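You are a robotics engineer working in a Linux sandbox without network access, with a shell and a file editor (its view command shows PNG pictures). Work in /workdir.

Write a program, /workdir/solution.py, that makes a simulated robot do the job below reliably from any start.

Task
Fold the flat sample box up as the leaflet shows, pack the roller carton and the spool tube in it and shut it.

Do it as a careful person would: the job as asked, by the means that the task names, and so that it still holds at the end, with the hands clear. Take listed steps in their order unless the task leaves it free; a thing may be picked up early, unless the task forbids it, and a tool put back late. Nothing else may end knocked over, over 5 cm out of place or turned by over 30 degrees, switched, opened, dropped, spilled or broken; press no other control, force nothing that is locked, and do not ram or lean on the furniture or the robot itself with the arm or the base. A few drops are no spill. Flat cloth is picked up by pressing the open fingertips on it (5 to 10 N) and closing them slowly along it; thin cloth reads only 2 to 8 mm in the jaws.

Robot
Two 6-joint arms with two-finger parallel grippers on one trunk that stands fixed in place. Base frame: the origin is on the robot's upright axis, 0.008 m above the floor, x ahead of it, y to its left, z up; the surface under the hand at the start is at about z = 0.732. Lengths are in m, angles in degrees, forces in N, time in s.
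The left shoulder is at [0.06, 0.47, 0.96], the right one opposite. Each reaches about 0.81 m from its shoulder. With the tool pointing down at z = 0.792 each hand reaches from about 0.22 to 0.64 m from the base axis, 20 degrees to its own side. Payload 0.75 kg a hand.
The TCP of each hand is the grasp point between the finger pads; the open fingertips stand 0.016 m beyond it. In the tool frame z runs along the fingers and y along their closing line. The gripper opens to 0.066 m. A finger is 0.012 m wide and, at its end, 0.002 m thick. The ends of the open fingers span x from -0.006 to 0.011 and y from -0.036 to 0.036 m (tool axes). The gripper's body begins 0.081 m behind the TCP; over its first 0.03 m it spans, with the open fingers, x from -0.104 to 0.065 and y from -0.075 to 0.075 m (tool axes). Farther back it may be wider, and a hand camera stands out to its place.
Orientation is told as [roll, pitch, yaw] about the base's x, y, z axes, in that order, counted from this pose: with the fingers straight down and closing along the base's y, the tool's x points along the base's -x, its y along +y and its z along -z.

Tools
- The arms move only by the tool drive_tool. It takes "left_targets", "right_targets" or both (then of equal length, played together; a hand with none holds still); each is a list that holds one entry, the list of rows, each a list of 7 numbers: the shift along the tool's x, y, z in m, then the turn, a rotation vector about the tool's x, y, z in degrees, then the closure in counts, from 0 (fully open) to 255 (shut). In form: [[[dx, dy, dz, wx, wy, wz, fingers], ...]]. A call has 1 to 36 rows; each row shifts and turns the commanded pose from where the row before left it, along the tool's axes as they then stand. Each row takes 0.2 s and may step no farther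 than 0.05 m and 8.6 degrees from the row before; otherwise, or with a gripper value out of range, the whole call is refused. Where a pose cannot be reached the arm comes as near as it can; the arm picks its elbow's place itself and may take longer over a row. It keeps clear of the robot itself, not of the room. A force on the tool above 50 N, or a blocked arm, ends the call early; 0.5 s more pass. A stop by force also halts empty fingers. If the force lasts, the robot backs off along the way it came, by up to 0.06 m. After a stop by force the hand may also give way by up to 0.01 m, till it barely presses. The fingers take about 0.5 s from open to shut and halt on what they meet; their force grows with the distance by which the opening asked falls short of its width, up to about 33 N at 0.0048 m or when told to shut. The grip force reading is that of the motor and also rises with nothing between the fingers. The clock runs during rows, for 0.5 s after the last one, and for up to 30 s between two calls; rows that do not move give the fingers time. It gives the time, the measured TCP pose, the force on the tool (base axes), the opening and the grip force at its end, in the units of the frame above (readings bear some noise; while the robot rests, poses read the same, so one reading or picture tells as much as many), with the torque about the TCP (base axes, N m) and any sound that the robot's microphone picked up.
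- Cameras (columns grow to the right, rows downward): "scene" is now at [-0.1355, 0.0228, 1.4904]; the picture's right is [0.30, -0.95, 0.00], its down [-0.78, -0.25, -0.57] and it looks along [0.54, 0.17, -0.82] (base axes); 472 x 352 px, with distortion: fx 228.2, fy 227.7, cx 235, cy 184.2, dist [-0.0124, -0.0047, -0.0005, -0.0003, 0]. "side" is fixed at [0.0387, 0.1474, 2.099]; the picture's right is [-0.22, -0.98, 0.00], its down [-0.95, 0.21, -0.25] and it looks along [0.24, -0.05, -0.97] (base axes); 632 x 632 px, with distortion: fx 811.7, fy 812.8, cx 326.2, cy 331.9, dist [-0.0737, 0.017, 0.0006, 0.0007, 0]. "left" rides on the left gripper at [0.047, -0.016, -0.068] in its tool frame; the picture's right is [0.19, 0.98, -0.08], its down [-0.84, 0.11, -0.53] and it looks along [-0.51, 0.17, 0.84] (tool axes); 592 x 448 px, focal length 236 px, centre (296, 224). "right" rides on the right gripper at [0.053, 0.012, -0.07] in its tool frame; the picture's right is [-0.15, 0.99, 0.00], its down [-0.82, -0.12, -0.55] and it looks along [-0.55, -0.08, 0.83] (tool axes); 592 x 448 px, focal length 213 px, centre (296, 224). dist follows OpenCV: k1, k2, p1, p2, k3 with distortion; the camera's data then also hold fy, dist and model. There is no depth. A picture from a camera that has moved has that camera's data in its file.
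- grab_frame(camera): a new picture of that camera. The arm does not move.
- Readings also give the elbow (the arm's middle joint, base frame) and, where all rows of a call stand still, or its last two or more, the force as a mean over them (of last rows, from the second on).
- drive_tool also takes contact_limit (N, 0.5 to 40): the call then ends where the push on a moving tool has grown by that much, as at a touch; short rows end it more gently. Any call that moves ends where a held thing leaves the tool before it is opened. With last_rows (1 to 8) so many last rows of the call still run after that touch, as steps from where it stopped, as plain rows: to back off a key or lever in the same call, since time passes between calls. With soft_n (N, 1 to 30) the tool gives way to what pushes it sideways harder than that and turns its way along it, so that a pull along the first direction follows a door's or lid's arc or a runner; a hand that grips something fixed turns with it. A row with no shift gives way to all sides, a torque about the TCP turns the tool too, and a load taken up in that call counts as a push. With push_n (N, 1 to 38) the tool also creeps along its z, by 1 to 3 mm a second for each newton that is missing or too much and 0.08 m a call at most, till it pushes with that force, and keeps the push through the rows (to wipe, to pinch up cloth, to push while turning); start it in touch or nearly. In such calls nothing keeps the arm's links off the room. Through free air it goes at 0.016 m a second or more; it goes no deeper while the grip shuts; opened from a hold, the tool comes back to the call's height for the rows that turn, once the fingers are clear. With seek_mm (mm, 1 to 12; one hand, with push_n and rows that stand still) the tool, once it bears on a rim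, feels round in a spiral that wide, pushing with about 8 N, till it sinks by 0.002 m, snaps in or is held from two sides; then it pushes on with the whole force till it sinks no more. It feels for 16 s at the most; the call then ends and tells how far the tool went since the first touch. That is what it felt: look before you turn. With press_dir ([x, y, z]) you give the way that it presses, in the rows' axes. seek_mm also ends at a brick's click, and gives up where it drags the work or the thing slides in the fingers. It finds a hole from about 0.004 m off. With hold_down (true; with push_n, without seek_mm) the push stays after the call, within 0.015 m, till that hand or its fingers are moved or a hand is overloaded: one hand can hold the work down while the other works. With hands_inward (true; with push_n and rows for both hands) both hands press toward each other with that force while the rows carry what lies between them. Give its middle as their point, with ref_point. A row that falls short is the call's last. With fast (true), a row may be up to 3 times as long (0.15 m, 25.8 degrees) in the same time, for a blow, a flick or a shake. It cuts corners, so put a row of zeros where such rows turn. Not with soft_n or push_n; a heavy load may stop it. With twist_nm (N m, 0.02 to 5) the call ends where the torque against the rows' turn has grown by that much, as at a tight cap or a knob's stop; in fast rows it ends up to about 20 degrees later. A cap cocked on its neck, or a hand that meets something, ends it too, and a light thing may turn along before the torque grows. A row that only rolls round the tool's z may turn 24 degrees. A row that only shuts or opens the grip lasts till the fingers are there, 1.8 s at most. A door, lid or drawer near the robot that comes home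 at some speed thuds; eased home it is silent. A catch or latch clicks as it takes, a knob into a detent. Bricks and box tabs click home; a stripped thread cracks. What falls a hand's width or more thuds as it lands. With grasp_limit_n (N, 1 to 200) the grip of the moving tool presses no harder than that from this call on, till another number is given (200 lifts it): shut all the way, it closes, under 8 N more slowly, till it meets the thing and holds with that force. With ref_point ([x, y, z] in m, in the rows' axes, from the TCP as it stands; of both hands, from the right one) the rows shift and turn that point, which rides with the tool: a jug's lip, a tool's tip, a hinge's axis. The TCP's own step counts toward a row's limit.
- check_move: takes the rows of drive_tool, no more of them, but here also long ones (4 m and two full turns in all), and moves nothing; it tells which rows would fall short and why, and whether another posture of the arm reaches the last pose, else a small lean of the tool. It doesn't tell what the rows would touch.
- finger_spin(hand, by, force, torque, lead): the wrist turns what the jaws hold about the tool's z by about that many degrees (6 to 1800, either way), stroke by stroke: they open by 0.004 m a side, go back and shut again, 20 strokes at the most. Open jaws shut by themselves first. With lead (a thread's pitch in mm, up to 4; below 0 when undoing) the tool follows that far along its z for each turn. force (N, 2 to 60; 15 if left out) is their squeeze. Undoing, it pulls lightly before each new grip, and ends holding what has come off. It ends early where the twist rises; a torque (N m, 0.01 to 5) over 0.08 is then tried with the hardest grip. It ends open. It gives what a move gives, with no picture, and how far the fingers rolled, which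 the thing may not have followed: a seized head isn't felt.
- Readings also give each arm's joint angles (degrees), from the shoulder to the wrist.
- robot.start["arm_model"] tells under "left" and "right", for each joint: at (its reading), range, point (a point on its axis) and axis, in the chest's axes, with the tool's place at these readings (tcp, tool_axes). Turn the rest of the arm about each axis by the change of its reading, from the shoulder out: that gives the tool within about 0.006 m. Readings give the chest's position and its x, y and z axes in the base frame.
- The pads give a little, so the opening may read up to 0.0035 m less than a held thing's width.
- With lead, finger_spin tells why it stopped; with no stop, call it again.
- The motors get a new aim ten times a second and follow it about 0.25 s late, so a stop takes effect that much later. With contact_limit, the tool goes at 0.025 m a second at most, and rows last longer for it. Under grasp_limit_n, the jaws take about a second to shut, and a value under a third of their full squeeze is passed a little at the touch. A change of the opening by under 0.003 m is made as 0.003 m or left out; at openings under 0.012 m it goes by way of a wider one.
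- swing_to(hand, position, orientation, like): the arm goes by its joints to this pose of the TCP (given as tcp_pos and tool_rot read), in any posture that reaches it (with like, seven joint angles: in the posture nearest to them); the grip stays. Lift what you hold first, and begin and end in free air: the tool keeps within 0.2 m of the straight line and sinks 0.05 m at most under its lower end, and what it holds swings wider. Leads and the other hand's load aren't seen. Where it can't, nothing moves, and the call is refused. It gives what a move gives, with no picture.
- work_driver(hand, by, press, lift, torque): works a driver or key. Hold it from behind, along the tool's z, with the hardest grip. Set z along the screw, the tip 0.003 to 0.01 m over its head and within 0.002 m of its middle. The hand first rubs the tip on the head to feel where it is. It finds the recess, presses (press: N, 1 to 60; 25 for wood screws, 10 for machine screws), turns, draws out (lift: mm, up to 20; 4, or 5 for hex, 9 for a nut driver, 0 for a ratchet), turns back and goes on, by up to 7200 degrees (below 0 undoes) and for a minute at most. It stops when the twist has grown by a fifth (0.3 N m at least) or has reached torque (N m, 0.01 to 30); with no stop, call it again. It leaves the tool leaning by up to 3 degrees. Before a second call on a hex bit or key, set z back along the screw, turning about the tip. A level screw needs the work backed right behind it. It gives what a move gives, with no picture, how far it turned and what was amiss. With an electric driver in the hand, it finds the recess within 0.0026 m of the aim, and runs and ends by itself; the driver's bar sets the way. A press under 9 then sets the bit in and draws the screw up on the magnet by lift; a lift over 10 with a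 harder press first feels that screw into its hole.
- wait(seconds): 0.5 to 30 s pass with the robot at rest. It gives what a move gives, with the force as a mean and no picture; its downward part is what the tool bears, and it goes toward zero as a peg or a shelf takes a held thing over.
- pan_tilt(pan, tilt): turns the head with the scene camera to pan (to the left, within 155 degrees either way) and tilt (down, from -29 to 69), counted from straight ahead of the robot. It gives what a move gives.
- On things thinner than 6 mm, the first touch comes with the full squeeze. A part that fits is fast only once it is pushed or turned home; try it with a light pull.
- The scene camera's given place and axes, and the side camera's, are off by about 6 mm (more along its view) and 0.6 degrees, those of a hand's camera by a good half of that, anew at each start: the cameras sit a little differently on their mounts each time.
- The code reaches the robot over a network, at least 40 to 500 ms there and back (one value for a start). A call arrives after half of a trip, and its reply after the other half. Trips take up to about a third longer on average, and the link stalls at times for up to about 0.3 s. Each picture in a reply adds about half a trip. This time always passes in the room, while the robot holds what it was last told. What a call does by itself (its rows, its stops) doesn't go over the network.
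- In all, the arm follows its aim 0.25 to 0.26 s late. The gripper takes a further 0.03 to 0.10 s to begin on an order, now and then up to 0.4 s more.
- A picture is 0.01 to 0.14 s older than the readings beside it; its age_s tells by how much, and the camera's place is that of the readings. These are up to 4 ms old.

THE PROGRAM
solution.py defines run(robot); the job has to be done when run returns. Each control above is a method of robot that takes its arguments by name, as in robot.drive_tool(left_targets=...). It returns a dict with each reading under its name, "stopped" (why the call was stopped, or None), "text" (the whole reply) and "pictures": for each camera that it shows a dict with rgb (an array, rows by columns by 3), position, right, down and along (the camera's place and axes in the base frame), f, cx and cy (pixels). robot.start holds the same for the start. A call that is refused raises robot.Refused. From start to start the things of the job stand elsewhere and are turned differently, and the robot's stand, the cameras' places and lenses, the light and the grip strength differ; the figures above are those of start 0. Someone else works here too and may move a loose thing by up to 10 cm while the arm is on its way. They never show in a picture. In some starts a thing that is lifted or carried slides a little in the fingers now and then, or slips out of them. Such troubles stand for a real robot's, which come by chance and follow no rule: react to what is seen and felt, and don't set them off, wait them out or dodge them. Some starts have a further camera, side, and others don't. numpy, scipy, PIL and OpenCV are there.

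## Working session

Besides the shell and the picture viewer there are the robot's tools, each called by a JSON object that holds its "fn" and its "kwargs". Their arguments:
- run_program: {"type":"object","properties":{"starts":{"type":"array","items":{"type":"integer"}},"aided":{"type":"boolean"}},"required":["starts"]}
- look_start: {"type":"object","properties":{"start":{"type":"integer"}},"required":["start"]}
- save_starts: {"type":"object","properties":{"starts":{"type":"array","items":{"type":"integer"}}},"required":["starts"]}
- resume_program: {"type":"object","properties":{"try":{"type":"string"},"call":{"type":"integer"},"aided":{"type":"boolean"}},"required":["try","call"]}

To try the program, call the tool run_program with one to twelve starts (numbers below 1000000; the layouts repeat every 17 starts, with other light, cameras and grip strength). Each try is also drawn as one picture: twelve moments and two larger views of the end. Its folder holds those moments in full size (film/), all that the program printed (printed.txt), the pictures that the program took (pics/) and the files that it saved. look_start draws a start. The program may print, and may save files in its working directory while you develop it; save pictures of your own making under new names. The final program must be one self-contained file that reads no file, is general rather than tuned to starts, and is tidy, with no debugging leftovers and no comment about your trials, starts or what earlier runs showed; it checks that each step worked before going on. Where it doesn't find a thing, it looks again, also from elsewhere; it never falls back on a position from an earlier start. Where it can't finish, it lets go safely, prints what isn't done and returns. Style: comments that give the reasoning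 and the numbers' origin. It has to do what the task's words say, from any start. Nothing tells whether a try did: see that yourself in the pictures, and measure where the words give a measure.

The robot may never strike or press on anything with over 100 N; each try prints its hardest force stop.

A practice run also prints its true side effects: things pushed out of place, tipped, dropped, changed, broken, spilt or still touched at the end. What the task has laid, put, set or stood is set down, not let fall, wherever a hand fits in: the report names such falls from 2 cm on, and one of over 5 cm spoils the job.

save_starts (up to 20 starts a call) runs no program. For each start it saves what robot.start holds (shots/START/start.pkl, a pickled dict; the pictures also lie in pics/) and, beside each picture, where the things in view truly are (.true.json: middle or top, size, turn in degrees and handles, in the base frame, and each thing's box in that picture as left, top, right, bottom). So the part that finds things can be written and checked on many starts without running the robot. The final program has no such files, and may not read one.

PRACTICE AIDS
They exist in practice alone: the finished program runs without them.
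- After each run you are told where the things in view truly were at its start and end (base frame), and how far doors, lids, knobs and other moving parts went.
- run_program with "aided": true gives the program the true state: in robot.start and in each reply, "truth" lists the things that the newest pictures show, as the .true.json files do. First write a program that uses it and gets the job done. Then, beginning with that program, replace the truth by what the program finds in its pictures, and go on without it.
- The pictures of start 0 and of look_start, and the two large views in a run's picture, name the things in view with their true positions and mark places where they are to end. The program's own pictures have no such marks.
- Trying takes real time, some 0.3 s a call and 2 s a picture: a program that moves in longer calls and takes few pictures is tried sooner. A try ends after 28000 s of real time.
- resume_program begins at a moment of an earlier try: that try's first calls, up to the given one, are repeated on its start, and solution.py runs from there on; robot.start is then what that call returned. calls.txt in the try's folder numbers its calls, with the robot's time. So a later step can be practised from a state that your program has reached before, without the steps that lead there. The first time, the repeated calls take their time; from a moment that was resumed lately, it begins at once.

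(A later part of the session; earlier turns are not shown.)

```bash
cd /workdir && cat src/d_plan.py src/e_look.py
```

```text
# ---------------------------------------------------------------- keeping clear

def other(hand):
    return HANDS[hand == "left"]


def wires(corners, step=0.02):
    """Points along all edges of a convex body and across its faces."""
    pairs = {tuple(sorted(p)) for s in ConvexHull(corners).simplices for p in itertools.combinations(s, 2)}
    lines = [np.linspace(corners[a], corners[b], 2 + int(np.linalg.norm(corners[a] - corners[b]) / step))
             for a, b in pairs]
    return np.unique(np.vstack(lines).round(5), axis=0)


@functools.lru_cache(None)
def hand_shape(opening_mm):
    """The parts' planes, where each part's planes begin, and points on the hand above its tips."""
    parts = hand_parts(opening_mm * MM)
    planes = [solid(p) for p in parts]
    points = np.vstack([wires(p, 0.03) for p in parts])
    return np.vstack(planes), np.cumsum([0] + [len(p) for p in planes[:-1]]), points[points[:, 2] < -0.01]


def hand_points(pose):
    return pose.tip + hand_shape(4 * round(pose.opening / (4 * MM)))[2] @ pose.axes.T


def from_hand(pose, points):
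    """How far these points are from each part of the hand; the first four are the fingers."""
    planes, firsts, _ = hand_shape(4 * round(pose.opening / (4 * MM)))
    return np.maximum.reduceat(planes[:, :3] @ ((points - pose.tip) @ pose.axes).T + planes[:, 3:], firsts)


def from_solid(planes, points):
    return (points @ planes[:, :3].T + planes[:, 3]).max(1)


def card_samples():
    x, y = np.mgrid[-130:131:13, -295:176:13].reshape(2, -1) * MM
    panel = np.r_[panel_at(x, y), EDGE_PANEL[::3]]
    points = np.r_[np.c_[x, y, 0 * x], EDGE_POINT[::3]]
    return {name: points[panel == i] for i, name in enumerate(NAMES)}


CARD_POINTS = card_samples()
CARD_PANEL = np.repeat(range(len(NAMES)), [len(CARD_POINTS[name]) for name in NAMES])


def card_points(frames):
    return np.vstack([CARD_POINTS[name] @ frames[name][0].T + frames[name][1] for name in NAMES])


# Out of the other hand's way and of the head camera's view of the bench.
PARKED = {"left": Pose([0.28, 0.46, 0.98], DOWN, OPEN), "right": Pose([0.2, -0.3, 0.98], rz(30 * DEG) @ DOWN, OPEN)}


class Planner(Rig):
    """Chooses among ways of doing a step the one with the most room all round."""

    def __init__(self, robot):
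        super().__init__(robot)
        self.obstacles, self.busy = {}, "left"

    def place(self):
        """The box's x, y and yaw."""
        return self.est.x[self.est.at["place"]]

    def bench(self):
        return self.est.box_pose()[0][2] - CARD / 2

    def margins(self, hand, pose, frames, touched, partners):
        """The room left at a pose, in mm or degrees, the cheap checks first."""
        q = self.est.joints_for(hand, pose.tip, pose.axes, 1)
        wrist = pose.tip - (WRIST_TO_TCP + TIP) * pose.axes[:, 2]
        beyond = np.linalg.norm(wrist - SHOULDER[hand]) - UPPER_ARM - FOREARM
        yield "reach", 2 * (81 - q[1] / DEG) if beyond < 0 else -beyond / MM - 10
        # A nearly straight wrist would need fast rolls of the forearm.
        yield "wrist", min(172 - abs(q[3]) / DEG, 172 - abs(q[5]) / DEG, q[4] / DEG - 10, 124 - q[4] / DEG)
        points = hand_points(pose)
        forearm = np.linspace(wrist, forward(hand, q)[3][2], 7)
        yield "bench", 2 * (points[:, 2].min() - self.bench()) / MM
        # The robot halts of itself 20 mm short of its own body.
        yield "deck", 2 * (min(from_solid(DECK, points).min(), from_solid(DECK, forearm).min() - 0.04) / MM - 20)
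        for name, planes in self.obstacles.items():
            if name not in touched:
                yield name, min(from_solid(planes, points).min(), from_solid(planes, forearm).min() - 0.045) / MM
        for partner in partners:
            its_forearm = np.linspace(*forward(other(hand), inverse(other(hand), partner.tip, partner.axes))[3][2:4], 7)
            yield "other hand", min(from_hand(partner, points).min(), from_hand(pose, hand_points(partner)).min(),
                                    from_hand(partner, forearm).min() - 0.04,
                                    from_hand(pose, its_forearm).min() - 0.04) / MM - 15
        gaps = from_hand(pose, card_points(frames))
        gaps[:4, np.isin(CARD_PANEL, [i for i, name in enumerate(NAMES) if name in touched])] = np.inf
        yield "card", 2 * (gaps.min() - CARD / 2) / MM

    def risk(self, hand, path, touched=(), partners=(), limit=np.inf):
        """Of a path of (pose, frames): 1 where a margin is used up, 0.1 where 18 are left."""
        joints = np.array([inverse(hand, pose.tip, pose.axes) for pose, _ in path])
        if len(path) > 1 and abs(np.diff(joints, axis=0)).max() > 100 * DEG:
            return np.inf
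        worst = {}
        for pose, frames in path[-1:] + path[:-1]:
            for name, margin in self.margins(hand, pose, frames, touched, partners):
                worst[name] = max(worst.get(name, 0), math.exp(min(-margin / 8, 20)))
                if sum(worst.values()) > limit:
                    return np.inf
        return sum(worst.values())

    def safest(self, options, path_of, touched, partners, dislike, limit):
        """The option, a tuple that begins with the hand, whose path runs the least risk; and that risk."""
        best = None
        dislike = dislike or (lambda *option: 0)
        for option in sorted(options, key=lambda o: dislike(*o)):
            extra = dislike(*option)
            if extra >= limit:
                break
            cost = extra + self.risk(option[0], path_of(*option), touched, partners, limit - extra)
            if cost < limit:
                best, limit = option, cost
        return best, limit

    def choose(self, what, options, path_of, touched=(), partners=(), dislike=None, limit=2.5):
        best, _ = self.safest(options, path_of, touched, partners, dislike, limit)
        if best is None:
            raise Cramped("there is no room to " + what)
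        return best

    def travel(self, hand, goal, touched=()):
        """Through free air by the joints, over what is in the way or round it."""
        if self.arms[hand].lost:
            self.swing(hand, self.aim(hand).but(0.02 * EZ))
        start, frames = self.aim(hand).but(), self.est.frames()
        goal = goal.but(opening=start.opening if goal.opening is None else goal.opening)

        def way(up, back, fineness):
            stops = [start] + [p.but(up * EZ + back * unit((SHOULDER[hand] - p.tip) * [0.3, 1, 0]))
                               for p in (start, goal) if up or back] + [goal]
            joints = [self.est.joints_for(hand, p.tip, p.axes) for p in stops]
            poses = []
            for a, b, qa, qb in zip(stops, stops[1:], joints, joints[1:]):
                speeds = np.array([jacobian(hand, q) @ (qb - qa) for q in np.linspace(qa, qb, 4)])
                count = 1 + int(fineness * max(np.linalg.norm(speeds[:, :3], axis=1).max() / 0.035,
                                               np.linalg.norm(speeds[:, 3:], axis=1).max() / (6.5 * DEG),
                                               abs(qb - qa).max() / (12 * DEG)))
                poses += [Pose(*self.est.hand_pose(hand, qa + k * (qb - qa)), a.toward(b, k).opening)
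                          for k in np.arange(1, count + 1) / count]
            return poses
        _, up, back = self.choose(
            "move the " + hand + " hand", itertools.product([hand], (0, 0.04, 0.09, 0.15), (0, 0.08, 0.16)),
            lambda _, up, back: [(p, frames) for p in way(up, back, 0.7)], touched, [self.aim(other(hand))],
            lambda _, up, back: 0.5 * (up + back), 6)
        self.drive({hand: way(up, back, 1) + [goal] * 2})

    def park(self, hand):
        if self.aim(hand).push.any():
            self.withdraw(hand, 0.07)
        if np.linalg.norm(self.aim(hand).tip - PARKED[hand].tip) > 0.01:
            self.travel(hand, PARKED[hand])

    def take_turn(self, hand):
        self.park(other(hand))
        self.busy = hand

    def withdraw(self, hand, distance=0.05, opening=None):
        """Opens the fingers, if an opening is given, and draws them back along themselves."""
        pose = self.aim(hand).but(opening=opening)
        self.move(0.06, grasp_limit_n=HARD, **{hand: [pose] * 3 + [pose.but(-distance * pose.axes[:, 2])]})


# ---------------------------------------------------------------- finding things

ITEMS = {"spool tube": np.array([120, 24, 22]) * MM, "roller carton": np.array([90, 46, 20]) * MM}
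# The leaflet is an A3 sheet that leans back on an easel: its corners from the middle of its foot.
LEAFLET = np.array([[0, -210, 0], [0, 210, 0], [135, 210, 265], [135, -210, 265]]) * MM


def placed(points, place, height):
    """Points of a thing that stands at place = (x, y, yaw)."""
    return points @ rz(place[2]).T + [place[0], place[1], height]


def item_corners(name):
    return brick((-500, 500), (-500, 500), (0, 1000)) * ITEMS[name]


def rim(corners, count, width):
    """Pairs of points to the inside and the outside of a rectangle's edges."""
    share = (np.arange(count)[:, None] + 0.5) / count
    edges = [(a + share * (b - a), unit(corners.mean(0) - (a + b) / 2)) for a, b in zip(corners, np.roll(corners, -1, 0))]
    return [np.vstack([p + side * width * inward for p, inward in edges]) for side in (1, -1)]


def clearance(zone, points):
    """How far the nearest of each set of points stays outside the hull of the zone's points."""
    edges = ConvexHull(zone[:, :2]).equations
    return (points[..., :2] @ edges[:, :2].T + edges[:, 2]).max(-1).min(-1)


def climb(score, x, steps, halvings):
    """Compass search for the highest score."""
    x, best = np.array(x, float), score(x)
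    for k in range(halvings):
        for _ in range(12):
            before = best
            for step in np.diag(steps) / 2 ** k:
                for trial in (x + step, x - step):
                    if (value := score(trial)) > best:
                        x, best = trial, value
                        break
            if best == before:
                break
    return x, best


class View:
    """The rays of a picture that the robot does not hide, on a grid of every so many pixels."""

    def __init__(self, pic, solids, step):
        self.pic, self.step = pic, step
        grid = np.stack(np.meshgrid(*(np.arange(0, n, step) for n in pic.size)), -1)
        rays = pic.rays(grid.reshape(-1, 2))
        self.free = np.isinf(solid_hits(solids, pic.eye, rays)).reshape(grid.shape[:2])
        self.uv, self.rays = grid[self.free], rays[self.free.ravel()]

    def of(self, image):
        return image[self.uv[:, 1], self.uv[:, 0]]

    def at(self, image, points):
        """The image's values where these points are seen, nan where the robot hides them."""
        u, v = np.moveaxis(np.clip(self.pic.project(points) + 0.5, 0, self.pic.size - 1).astype(int), -1, 0)
        return np.where(self.free[v // self.step, u // self.step], image[v, u], np.nan)

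    def on_level(self, height):
        return self.pic.eye + self.rays * ((height - self.pic.eye[2]) / np.minimum(self.rays[:, 2:], -1e-6))

    def find_outline(self, image, outline, height, turns):
        """The place within the arms' reach at which an outline is highest in this image against
        its surroundings, and that contrast (1 at most). outline(width) gives the point pairs."""
        def contrast(xy, turn, pairs):
            inner, outer = (self.at(image, placed(p, (0, 0, turn), height) + np.c_[xy, 0 * xy[:, 0]][:, None]) for p in pairs)
            return np.nan_to_num(np.clip(inner - outer, -1, 1), nan=0.3).mean(1)
        grid, wide = np.mgrid[0.18:0.85:0.016, -0.5:0.6:0.016].reshape(2, -1).T, outline(0.014)
        coarse = [contrast(grid, turn * DEG, wide) for turn in turns]
        found = []
        for k in np.argsort([-c.max() for c in coarse])[:4]:
            place = [*grid[coarse[k].argmax()], turns[k] * DEG]
            fine = [np.vstack(p) for p in zip(*map(outline, (0.003, 0.006, 0.012)))]
            found.append(climb(lambda p: contrast(np.array([p[:2]]), p[2], fine)[0], place, [0.008, 0.008, 4 * DEG], 4))
        return max(found, key=lambda f: f[1])


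def card_outline(est, pic, width):
    """Point pairs across the box's outline as it is now folded, from the middle of its bottom."""
    frames = est.frames()
    which, on_card = est.visible_edges(pic, frames, [], np.arange(0, len(EDGE_PANEL), 7))
    p, _, across = est.outline(pic, frames, which[~on_card])
    axes, middle = frames["bottom"]
    return [(p + side * width * across - middle) @ axes for side in (-1, 1)]


def bench_outline(view, blank, beside_blank, height):
    """The edges of what is in view of the bench's top, found by the colour beside the blank."""
    pic = view.pic
    uv = pic.project(beside_blank[solid_hits([(DECK, 0.01)], pic.eye, beside_blank - pic.eye) > 1])
    warmth, light = (np.median(sample(image, uv)) for image in (pic.warmth, pic.light))
    like = (abs(cv2.blur(pic.warmth, (3, 3)) - warmth) < 0.05) & (abs(pic.light - light) < 0.4)
    cells = np.mgrid[0.1:1:0.01, -0.7:0.7:0.01, height:height:1j][..., 0].transpose(1, 2, 0)
    top = cv2.morphologyEx(np.uint8(view.at(like, cells) == 1), cv2.MORPH_OPEN, np.ones((4, 4)))
    top[clearance(blank, cells[:, :, None]) < 0] = 1
    # The items and the arms cut the top into patches with gaps of less than 0.1 m.
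    patches = cv2.connectedComponents(cv2.dilate(top, np.ones((9, 9))))[1] * top
    points = cells[patches == np.bincount(patches[top > 0]).argmax(), :2]
    # Where it runs into the deck's shadow, it is taken to go on under the deck.
    return ConvexHull(np.r_[points, points[abs(points[:, 0] - 0.25) < 0.025] - [0.08, 0]]).equations


class Surveyor(Planner):
    """Keeps track of where the box, the two items, the leaflet and the bench are."""

    def __init__(self, robot):
        super().__init__(robot)
        self.items, self.bench_edges = {}, None

    def off_bench(self, points):
        return (points[..., :2] @ self.bench_edges[:, :2].T + self.bench_edges[:, 2]).max(-1)

    def view(self, camera):
        pic = self.picture(camera)
        return View(pic, self.est.robot_solids(camera), 4 if camera in HANDS else 2)

    def put_item(self, name, place):
        middle, axes = self.est.box_pose()
        height = self.bench() + CARD * (panel_at(*((place[:2] - middle[:2]) @ axes[:2, :2])) == 0)
        self.items[name] = (place, height)
        self.obstacles[name] = solid(placed(item_corners(name), place, height))

    def find_item(self, name, view):
        """Lays the item's silhouette on its colour and its white label. Tells whether it fits."""
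        pic, height = view.pic, self.bench()
        ground = view.on_level(height + 0.01)
        on_card = np.isfinite(card_hits(self.est.frames(), pic.eye, view.rays).min(0))
        on_bench = (self.off_bench(ground) < -0.015) & np.isinf(solid_hits([(self.obstacles["leaflet"], 0.01)], pic.eye, view.rays))
        if (on_bench & ~on_card).sum() < 50:
            return False
        warmth, light = view.of(pic.warmth), view.of(pic.light)
        red, yellow = -np.diff(np.log(view.of(pic.rgb) + 4)).T
        warmth, light, yellow, red = (v - np.median(v[on_bench & ~on_card]) for v in (warmth, light, yellow, red))
        card = [np.median(v[on_card]) if on_card.sum() > 50 else usual
                for v, usual in ((warmth, 0.27), (yellow, 0.3), (red, 0.5))]
        yellow -= 2.5 * np.maximum(red - card[2], 0)        # card in its own shade is yellower, but also redder
        colours = {"spool tube": warmth < (-0.13 if pic.camera in HANDS else -0.07), "roller carton": yellow > card[1] + 0.14}
        label = (light > (0.3 if pic.camera in HANDS else 0.15)) & (warmth < card[0] - 0.08)
        votes = np.select([colours[name], sum(colours.values()) > 0, label | (warmth > 0.15) & ~on_card], [1, -0.7, 0.6], -0.7)
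        votes[~on_bench & (warmth > 0.1)] = 0                  # there is a yellow stripe on the floor
        seeds = ground[colours[name] & on_bench, :2]
        if len(seeds) < 4:
            return False
        seed = max(seeds[::1 + len(seeds) // 100], key=lambda s: (np.linalg.norm(seeds - s, axis=1) < 0.04).sum())
        near = np.linalg.norm(ground[:, :2] - seed, axis=1) < 0.15
        rays, votes, planes = view.rays[near], votes[near], solid(item_corners(name))

        def covered(place):
            R = rz(place[2])
            return np.isfinite(solid_hits([(planes, 0)], (pic.eye - [*place[:2], height]) @ R, rays @ R))
        starts = [[*placed(np.array([along, 0, 0]), (*seed, turn), 0)[:2], turn]
                  for turn in np.arange(0, 180, 15) * DEG for along in (-0.04, 0, 0.04)]
        starts.sort(key=lambda place: -votes[covered(place)].sum())
        place, score = max((climb(lambda p: votes[covered(p)].sum(), s, [0.012, 0.012, 12 * DEG], 5) for s in starts[:4]),
                           key=lambda found: found[1])
        whole = cv2.contourArea(cv2.convexHull(np.float32(pic.project(placed(item_corners(name), place, height))))) / view.step ** 2
        self.last = (score / max(covered(place).sum(), 1), covered(place).sum() / whole)
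        fits = covered(place).sum() > 0.5 * whole and score > 0.4 * covered(place).sum()
        if fits:
            self.put_item(name, place)
        return fits

    def find_box(self, view, turns):
        """Seeks the box, folded as it is, all over the bench in a fixed camera's picture."""
        est, i = self.est, self.est.at["place"]
        place, contrast = view.find_outline(view.pic.warmth / 0.15, functools.partial(card_outline, est, view.pic),
                                            est.box_pose()[0][2], turns)
        if contrast > 0.42:
            est.reset(i, place, [0.012, 0.012, 3 * DEG])
        return contrast > 0.42

    def match_silhouettes(self, views, creases):
        """Finds the box's place and these creases' angles roughly, however wrong they were."""
        est, votes = self.est, []
        for view in views:
            vote = 2 * view.of(est.card_mask(view.pic)) - 1
            vote[(self.off_bench(view.on_level(self.bench())) > 0) & (vote > 0)] = 0.1       # the floor is brown too
            vote[np.isfinite(solid_hits([(s, 0.004) for s in self.obstacles.values()], view.pic.eye, view.rays))] = 0
            near = np.linalg.norm(np.cross(unit(view.rays), est.box_pose()[0] - view.pic.eye), axis=1) < 0.38
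            keep = np.flatnonzero(near & (vote != 0))[::3]
            votes.append((view.pic.eye, view.rays[keep], vote[keep]))
        i = np.array([*est.at["place"], *(est.at[c] for c in creases)])
        before, steps = est.x[i], np.array([0.016, 0.016] + [6 * DEG] * (1 + len(creases)))

        def score(x):
            est.x[i] = x
            frames = est.frames()
            return (sum(v[np.isfinite(card_hits(frames, eye, rays).min(0))].sum() for eye, rays, v in votes)
                    - 2 * np.log1p(((x - before) / steps) ** 2).sum())
        x, best = climb(score, before, steps, 3)
        for k in range(3, len(x)):
            x = max([x] + [np.r_[x[:k], a * DEG, x[k + 1:]] for a in range(0, 111, 10)], key=score)
        x, best = climb(score, x, steps / 2, 3)
        if best > score(before) + 25:
            est.reset(i, x, np.maximum(np.sqrt(est.P[i, i]), steps / 3))

    def try_fit(self, views):
        """Fits the edges in the pictures; takes that back unless most of them agree."""
        est = self.est
        before, agree, total = (est.x.copy(), est.P.copy()), 0, 0
        for view in views:
            share, count = est.fit(view.pic)
            agree, total = agree + share * count, total + count
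        self.last = agree / max(total, 1)
        if agree <= 0.6 * total:
            est.x, est.P = before
        return agree > 0.6 * total

    def look(self, *cameras):
        """A last correction from close by. Such a picture may show too little of the box to
        fit it, so the head camera has the say on whether the box is still there."""
        before = self.est.box_pose()[0]
        views = [self.view(camera) for camera in cameras]
        self.est.loosen_box()
        seen = self.try_fit(views) or self.try_fit([self.view("scene")])
        if not seen or np.linalg.norm(self.est.box_pose()[0] - before) > 0.015:
            raise Stuck("the box is not where it was")

    def viewpoint(self, hand, target, distance, lean, heading, spin):
        """The pose that has the target in the half of the hand's picture that the fingers leave free."""
        away = math.atan2(*(target - SHOULDER[hand])[1::-1]) + heading * DEG
        axes = rz(away) @ ry(-lean * DEG) @ rz(spin * DEG - away) @ DOWN
        sight = axes[:, 2]
        axes = axes @ ry(12 * DEG)
        return Pose(target - distance * sight - axes @ self.est.mount[hand][0], axes, OPEN)

    def go_and_view(self, hand, target, distance=0.29, lean=15, spin=None):
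        """Takes the hand's camera to where it sees the target about as asked."""
        def pose(_, farther, *way):
            return self.viewpoint(hand, target, distance + farther, *way)

        def dislike(_, farther, its_lean, heading, its_spin):
            turn = abs(math.sin(its_spin * DEG)) if spin is None else abs(wrap((its_spin - spin) * DEG))
            return 2 * farther + abs(its_lean - lean) / 150 + abs(heading) / 400 + 0.2 * turn + 0.08 * np.linalg.norm(
                rotvec(self.aim(hand).axes.T @ rz(its_spin * DEG) @ DOWN))
        self.travel(hand, pose(*self.choose(
            "look from above", itertools.product([hand], (0, 0.06), (0, 15, 30, 45, 55), (0, -40, 40), range(0, 360, 30)),
            lambda *way: [(pose(*way), self.est.frames())], (), [self.aim(other(hand))], dislike)))
        return self.view(hand)

    def inspect(self, hand, y=-20):
        """Finds the box and its crease angles anew, from above this place on its middle line."""
        est = self.est
        unsure = [c for c in CREASES if est.doubt(c) > 5]
        for lean in (15, 0, 35):
            middle, axes = est.box_pose()
            views = [self.go_and_view(hand, middle + axes @ [0, y * MM, 0.02], lean=lean), self.view("scene")]
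            before = (est.x.copy(), est.P.copy())
            est.loosen_box()
            self.match_silhouettes(views, unsure)
            if self.try_fit(views):
                return
            est.x, est.P = before
            self.find_box(views[1], est.x[est.at["box"][5]] / DEG + np.arange(-42, 43, 6))
            unsure = [c for c in CREASES if c in unsure or est.angle(c) > 5]
        raise Stuck("the box cannot be made out")

    def calibrate(self, hand, ways):
        """Looks at the flat blank from several sides, which tells the arm's errors."""
        self.take_turn(hand)
        fingers_seen = False
        for way in ways:
            middle, axes = self.est.box_pose()
            view = self.go_and_view(hand, middle + axes[:, 1] * (0.04 if hand == "left" else -0.07), *way)
            fingers_seen = fingers_seen or self.est.fit_fingers(view.pic)
            if not self.try_fit([self.view("scene")]):
                self.inspect(hand)
            else:
                self.try_fit([view])

    def survey(self):
        """With the hands drawn back, the head camera shows all that is on the bench."""
        for hand in HANDS:
            self.swing(hand, PARKED[hand])
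        for pan in (0, -25, 25):
            self.call("pan_tilt", pan=pan, tilt=55)
            self.call("wait", seconds=1)
            view = self.view("scene")
            if self.find_box(view, range(-180, 180, 6)) and self.try_fit([view]):
                break
        else:
            raise Stuck("the flat box is not to be seen")
        view = View(view.pic, self.est.robot_solids("scene"), view.step)
        foot, _ = view.find_outline(view.pic.light / 0.4, functools.partial(rim, LEAFLET, 10), self.bench(), range(-90, 91, 6))
        self.obstacles["leaflet"] = solid(placed(np.r_[LEAFLET, LEAFLET[:2] + [0.19, 0, 0]], foot, self.bench()))
        beside = placed(card_outline(self.est, view.pic, 0.025)[1], self.place(), self.bench())
        self.bench_edges = bench_outline(view, placed(EDGE_POINT, self.place(), 0), beside, self.bench())
        self.calibrate("left", [(0.32, 15, 0), (0.24, 30, -60), (0.22, 15, 30)])
        for name in ITEMS:
            self.locate(name)

    def locate(self, name):
        """Seeks an item with the head camera, and failing that with a hand's, all over the bench."""
        self.park(self.busy)
        self.take_turn("left")
        if self.find_item(name, self.view("scene")):
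            return
        spots = [self.items[name][0][:2]] if name in self.items else []
        for spot in spots + [self.place()[:2], (0.28, 0.22), (0.52, 0.22), (0.4, 0.42), (0.26, 0), (0.58, 0)]:
            if any(self.find_item(name, view()) for view in (
                    lambda: self.go_and_view("left", np.array([*spot, self.bench()])), lambda: self.view("scene"))):
                return
        raise Stuck("the " + name + " is not to be seen")
```

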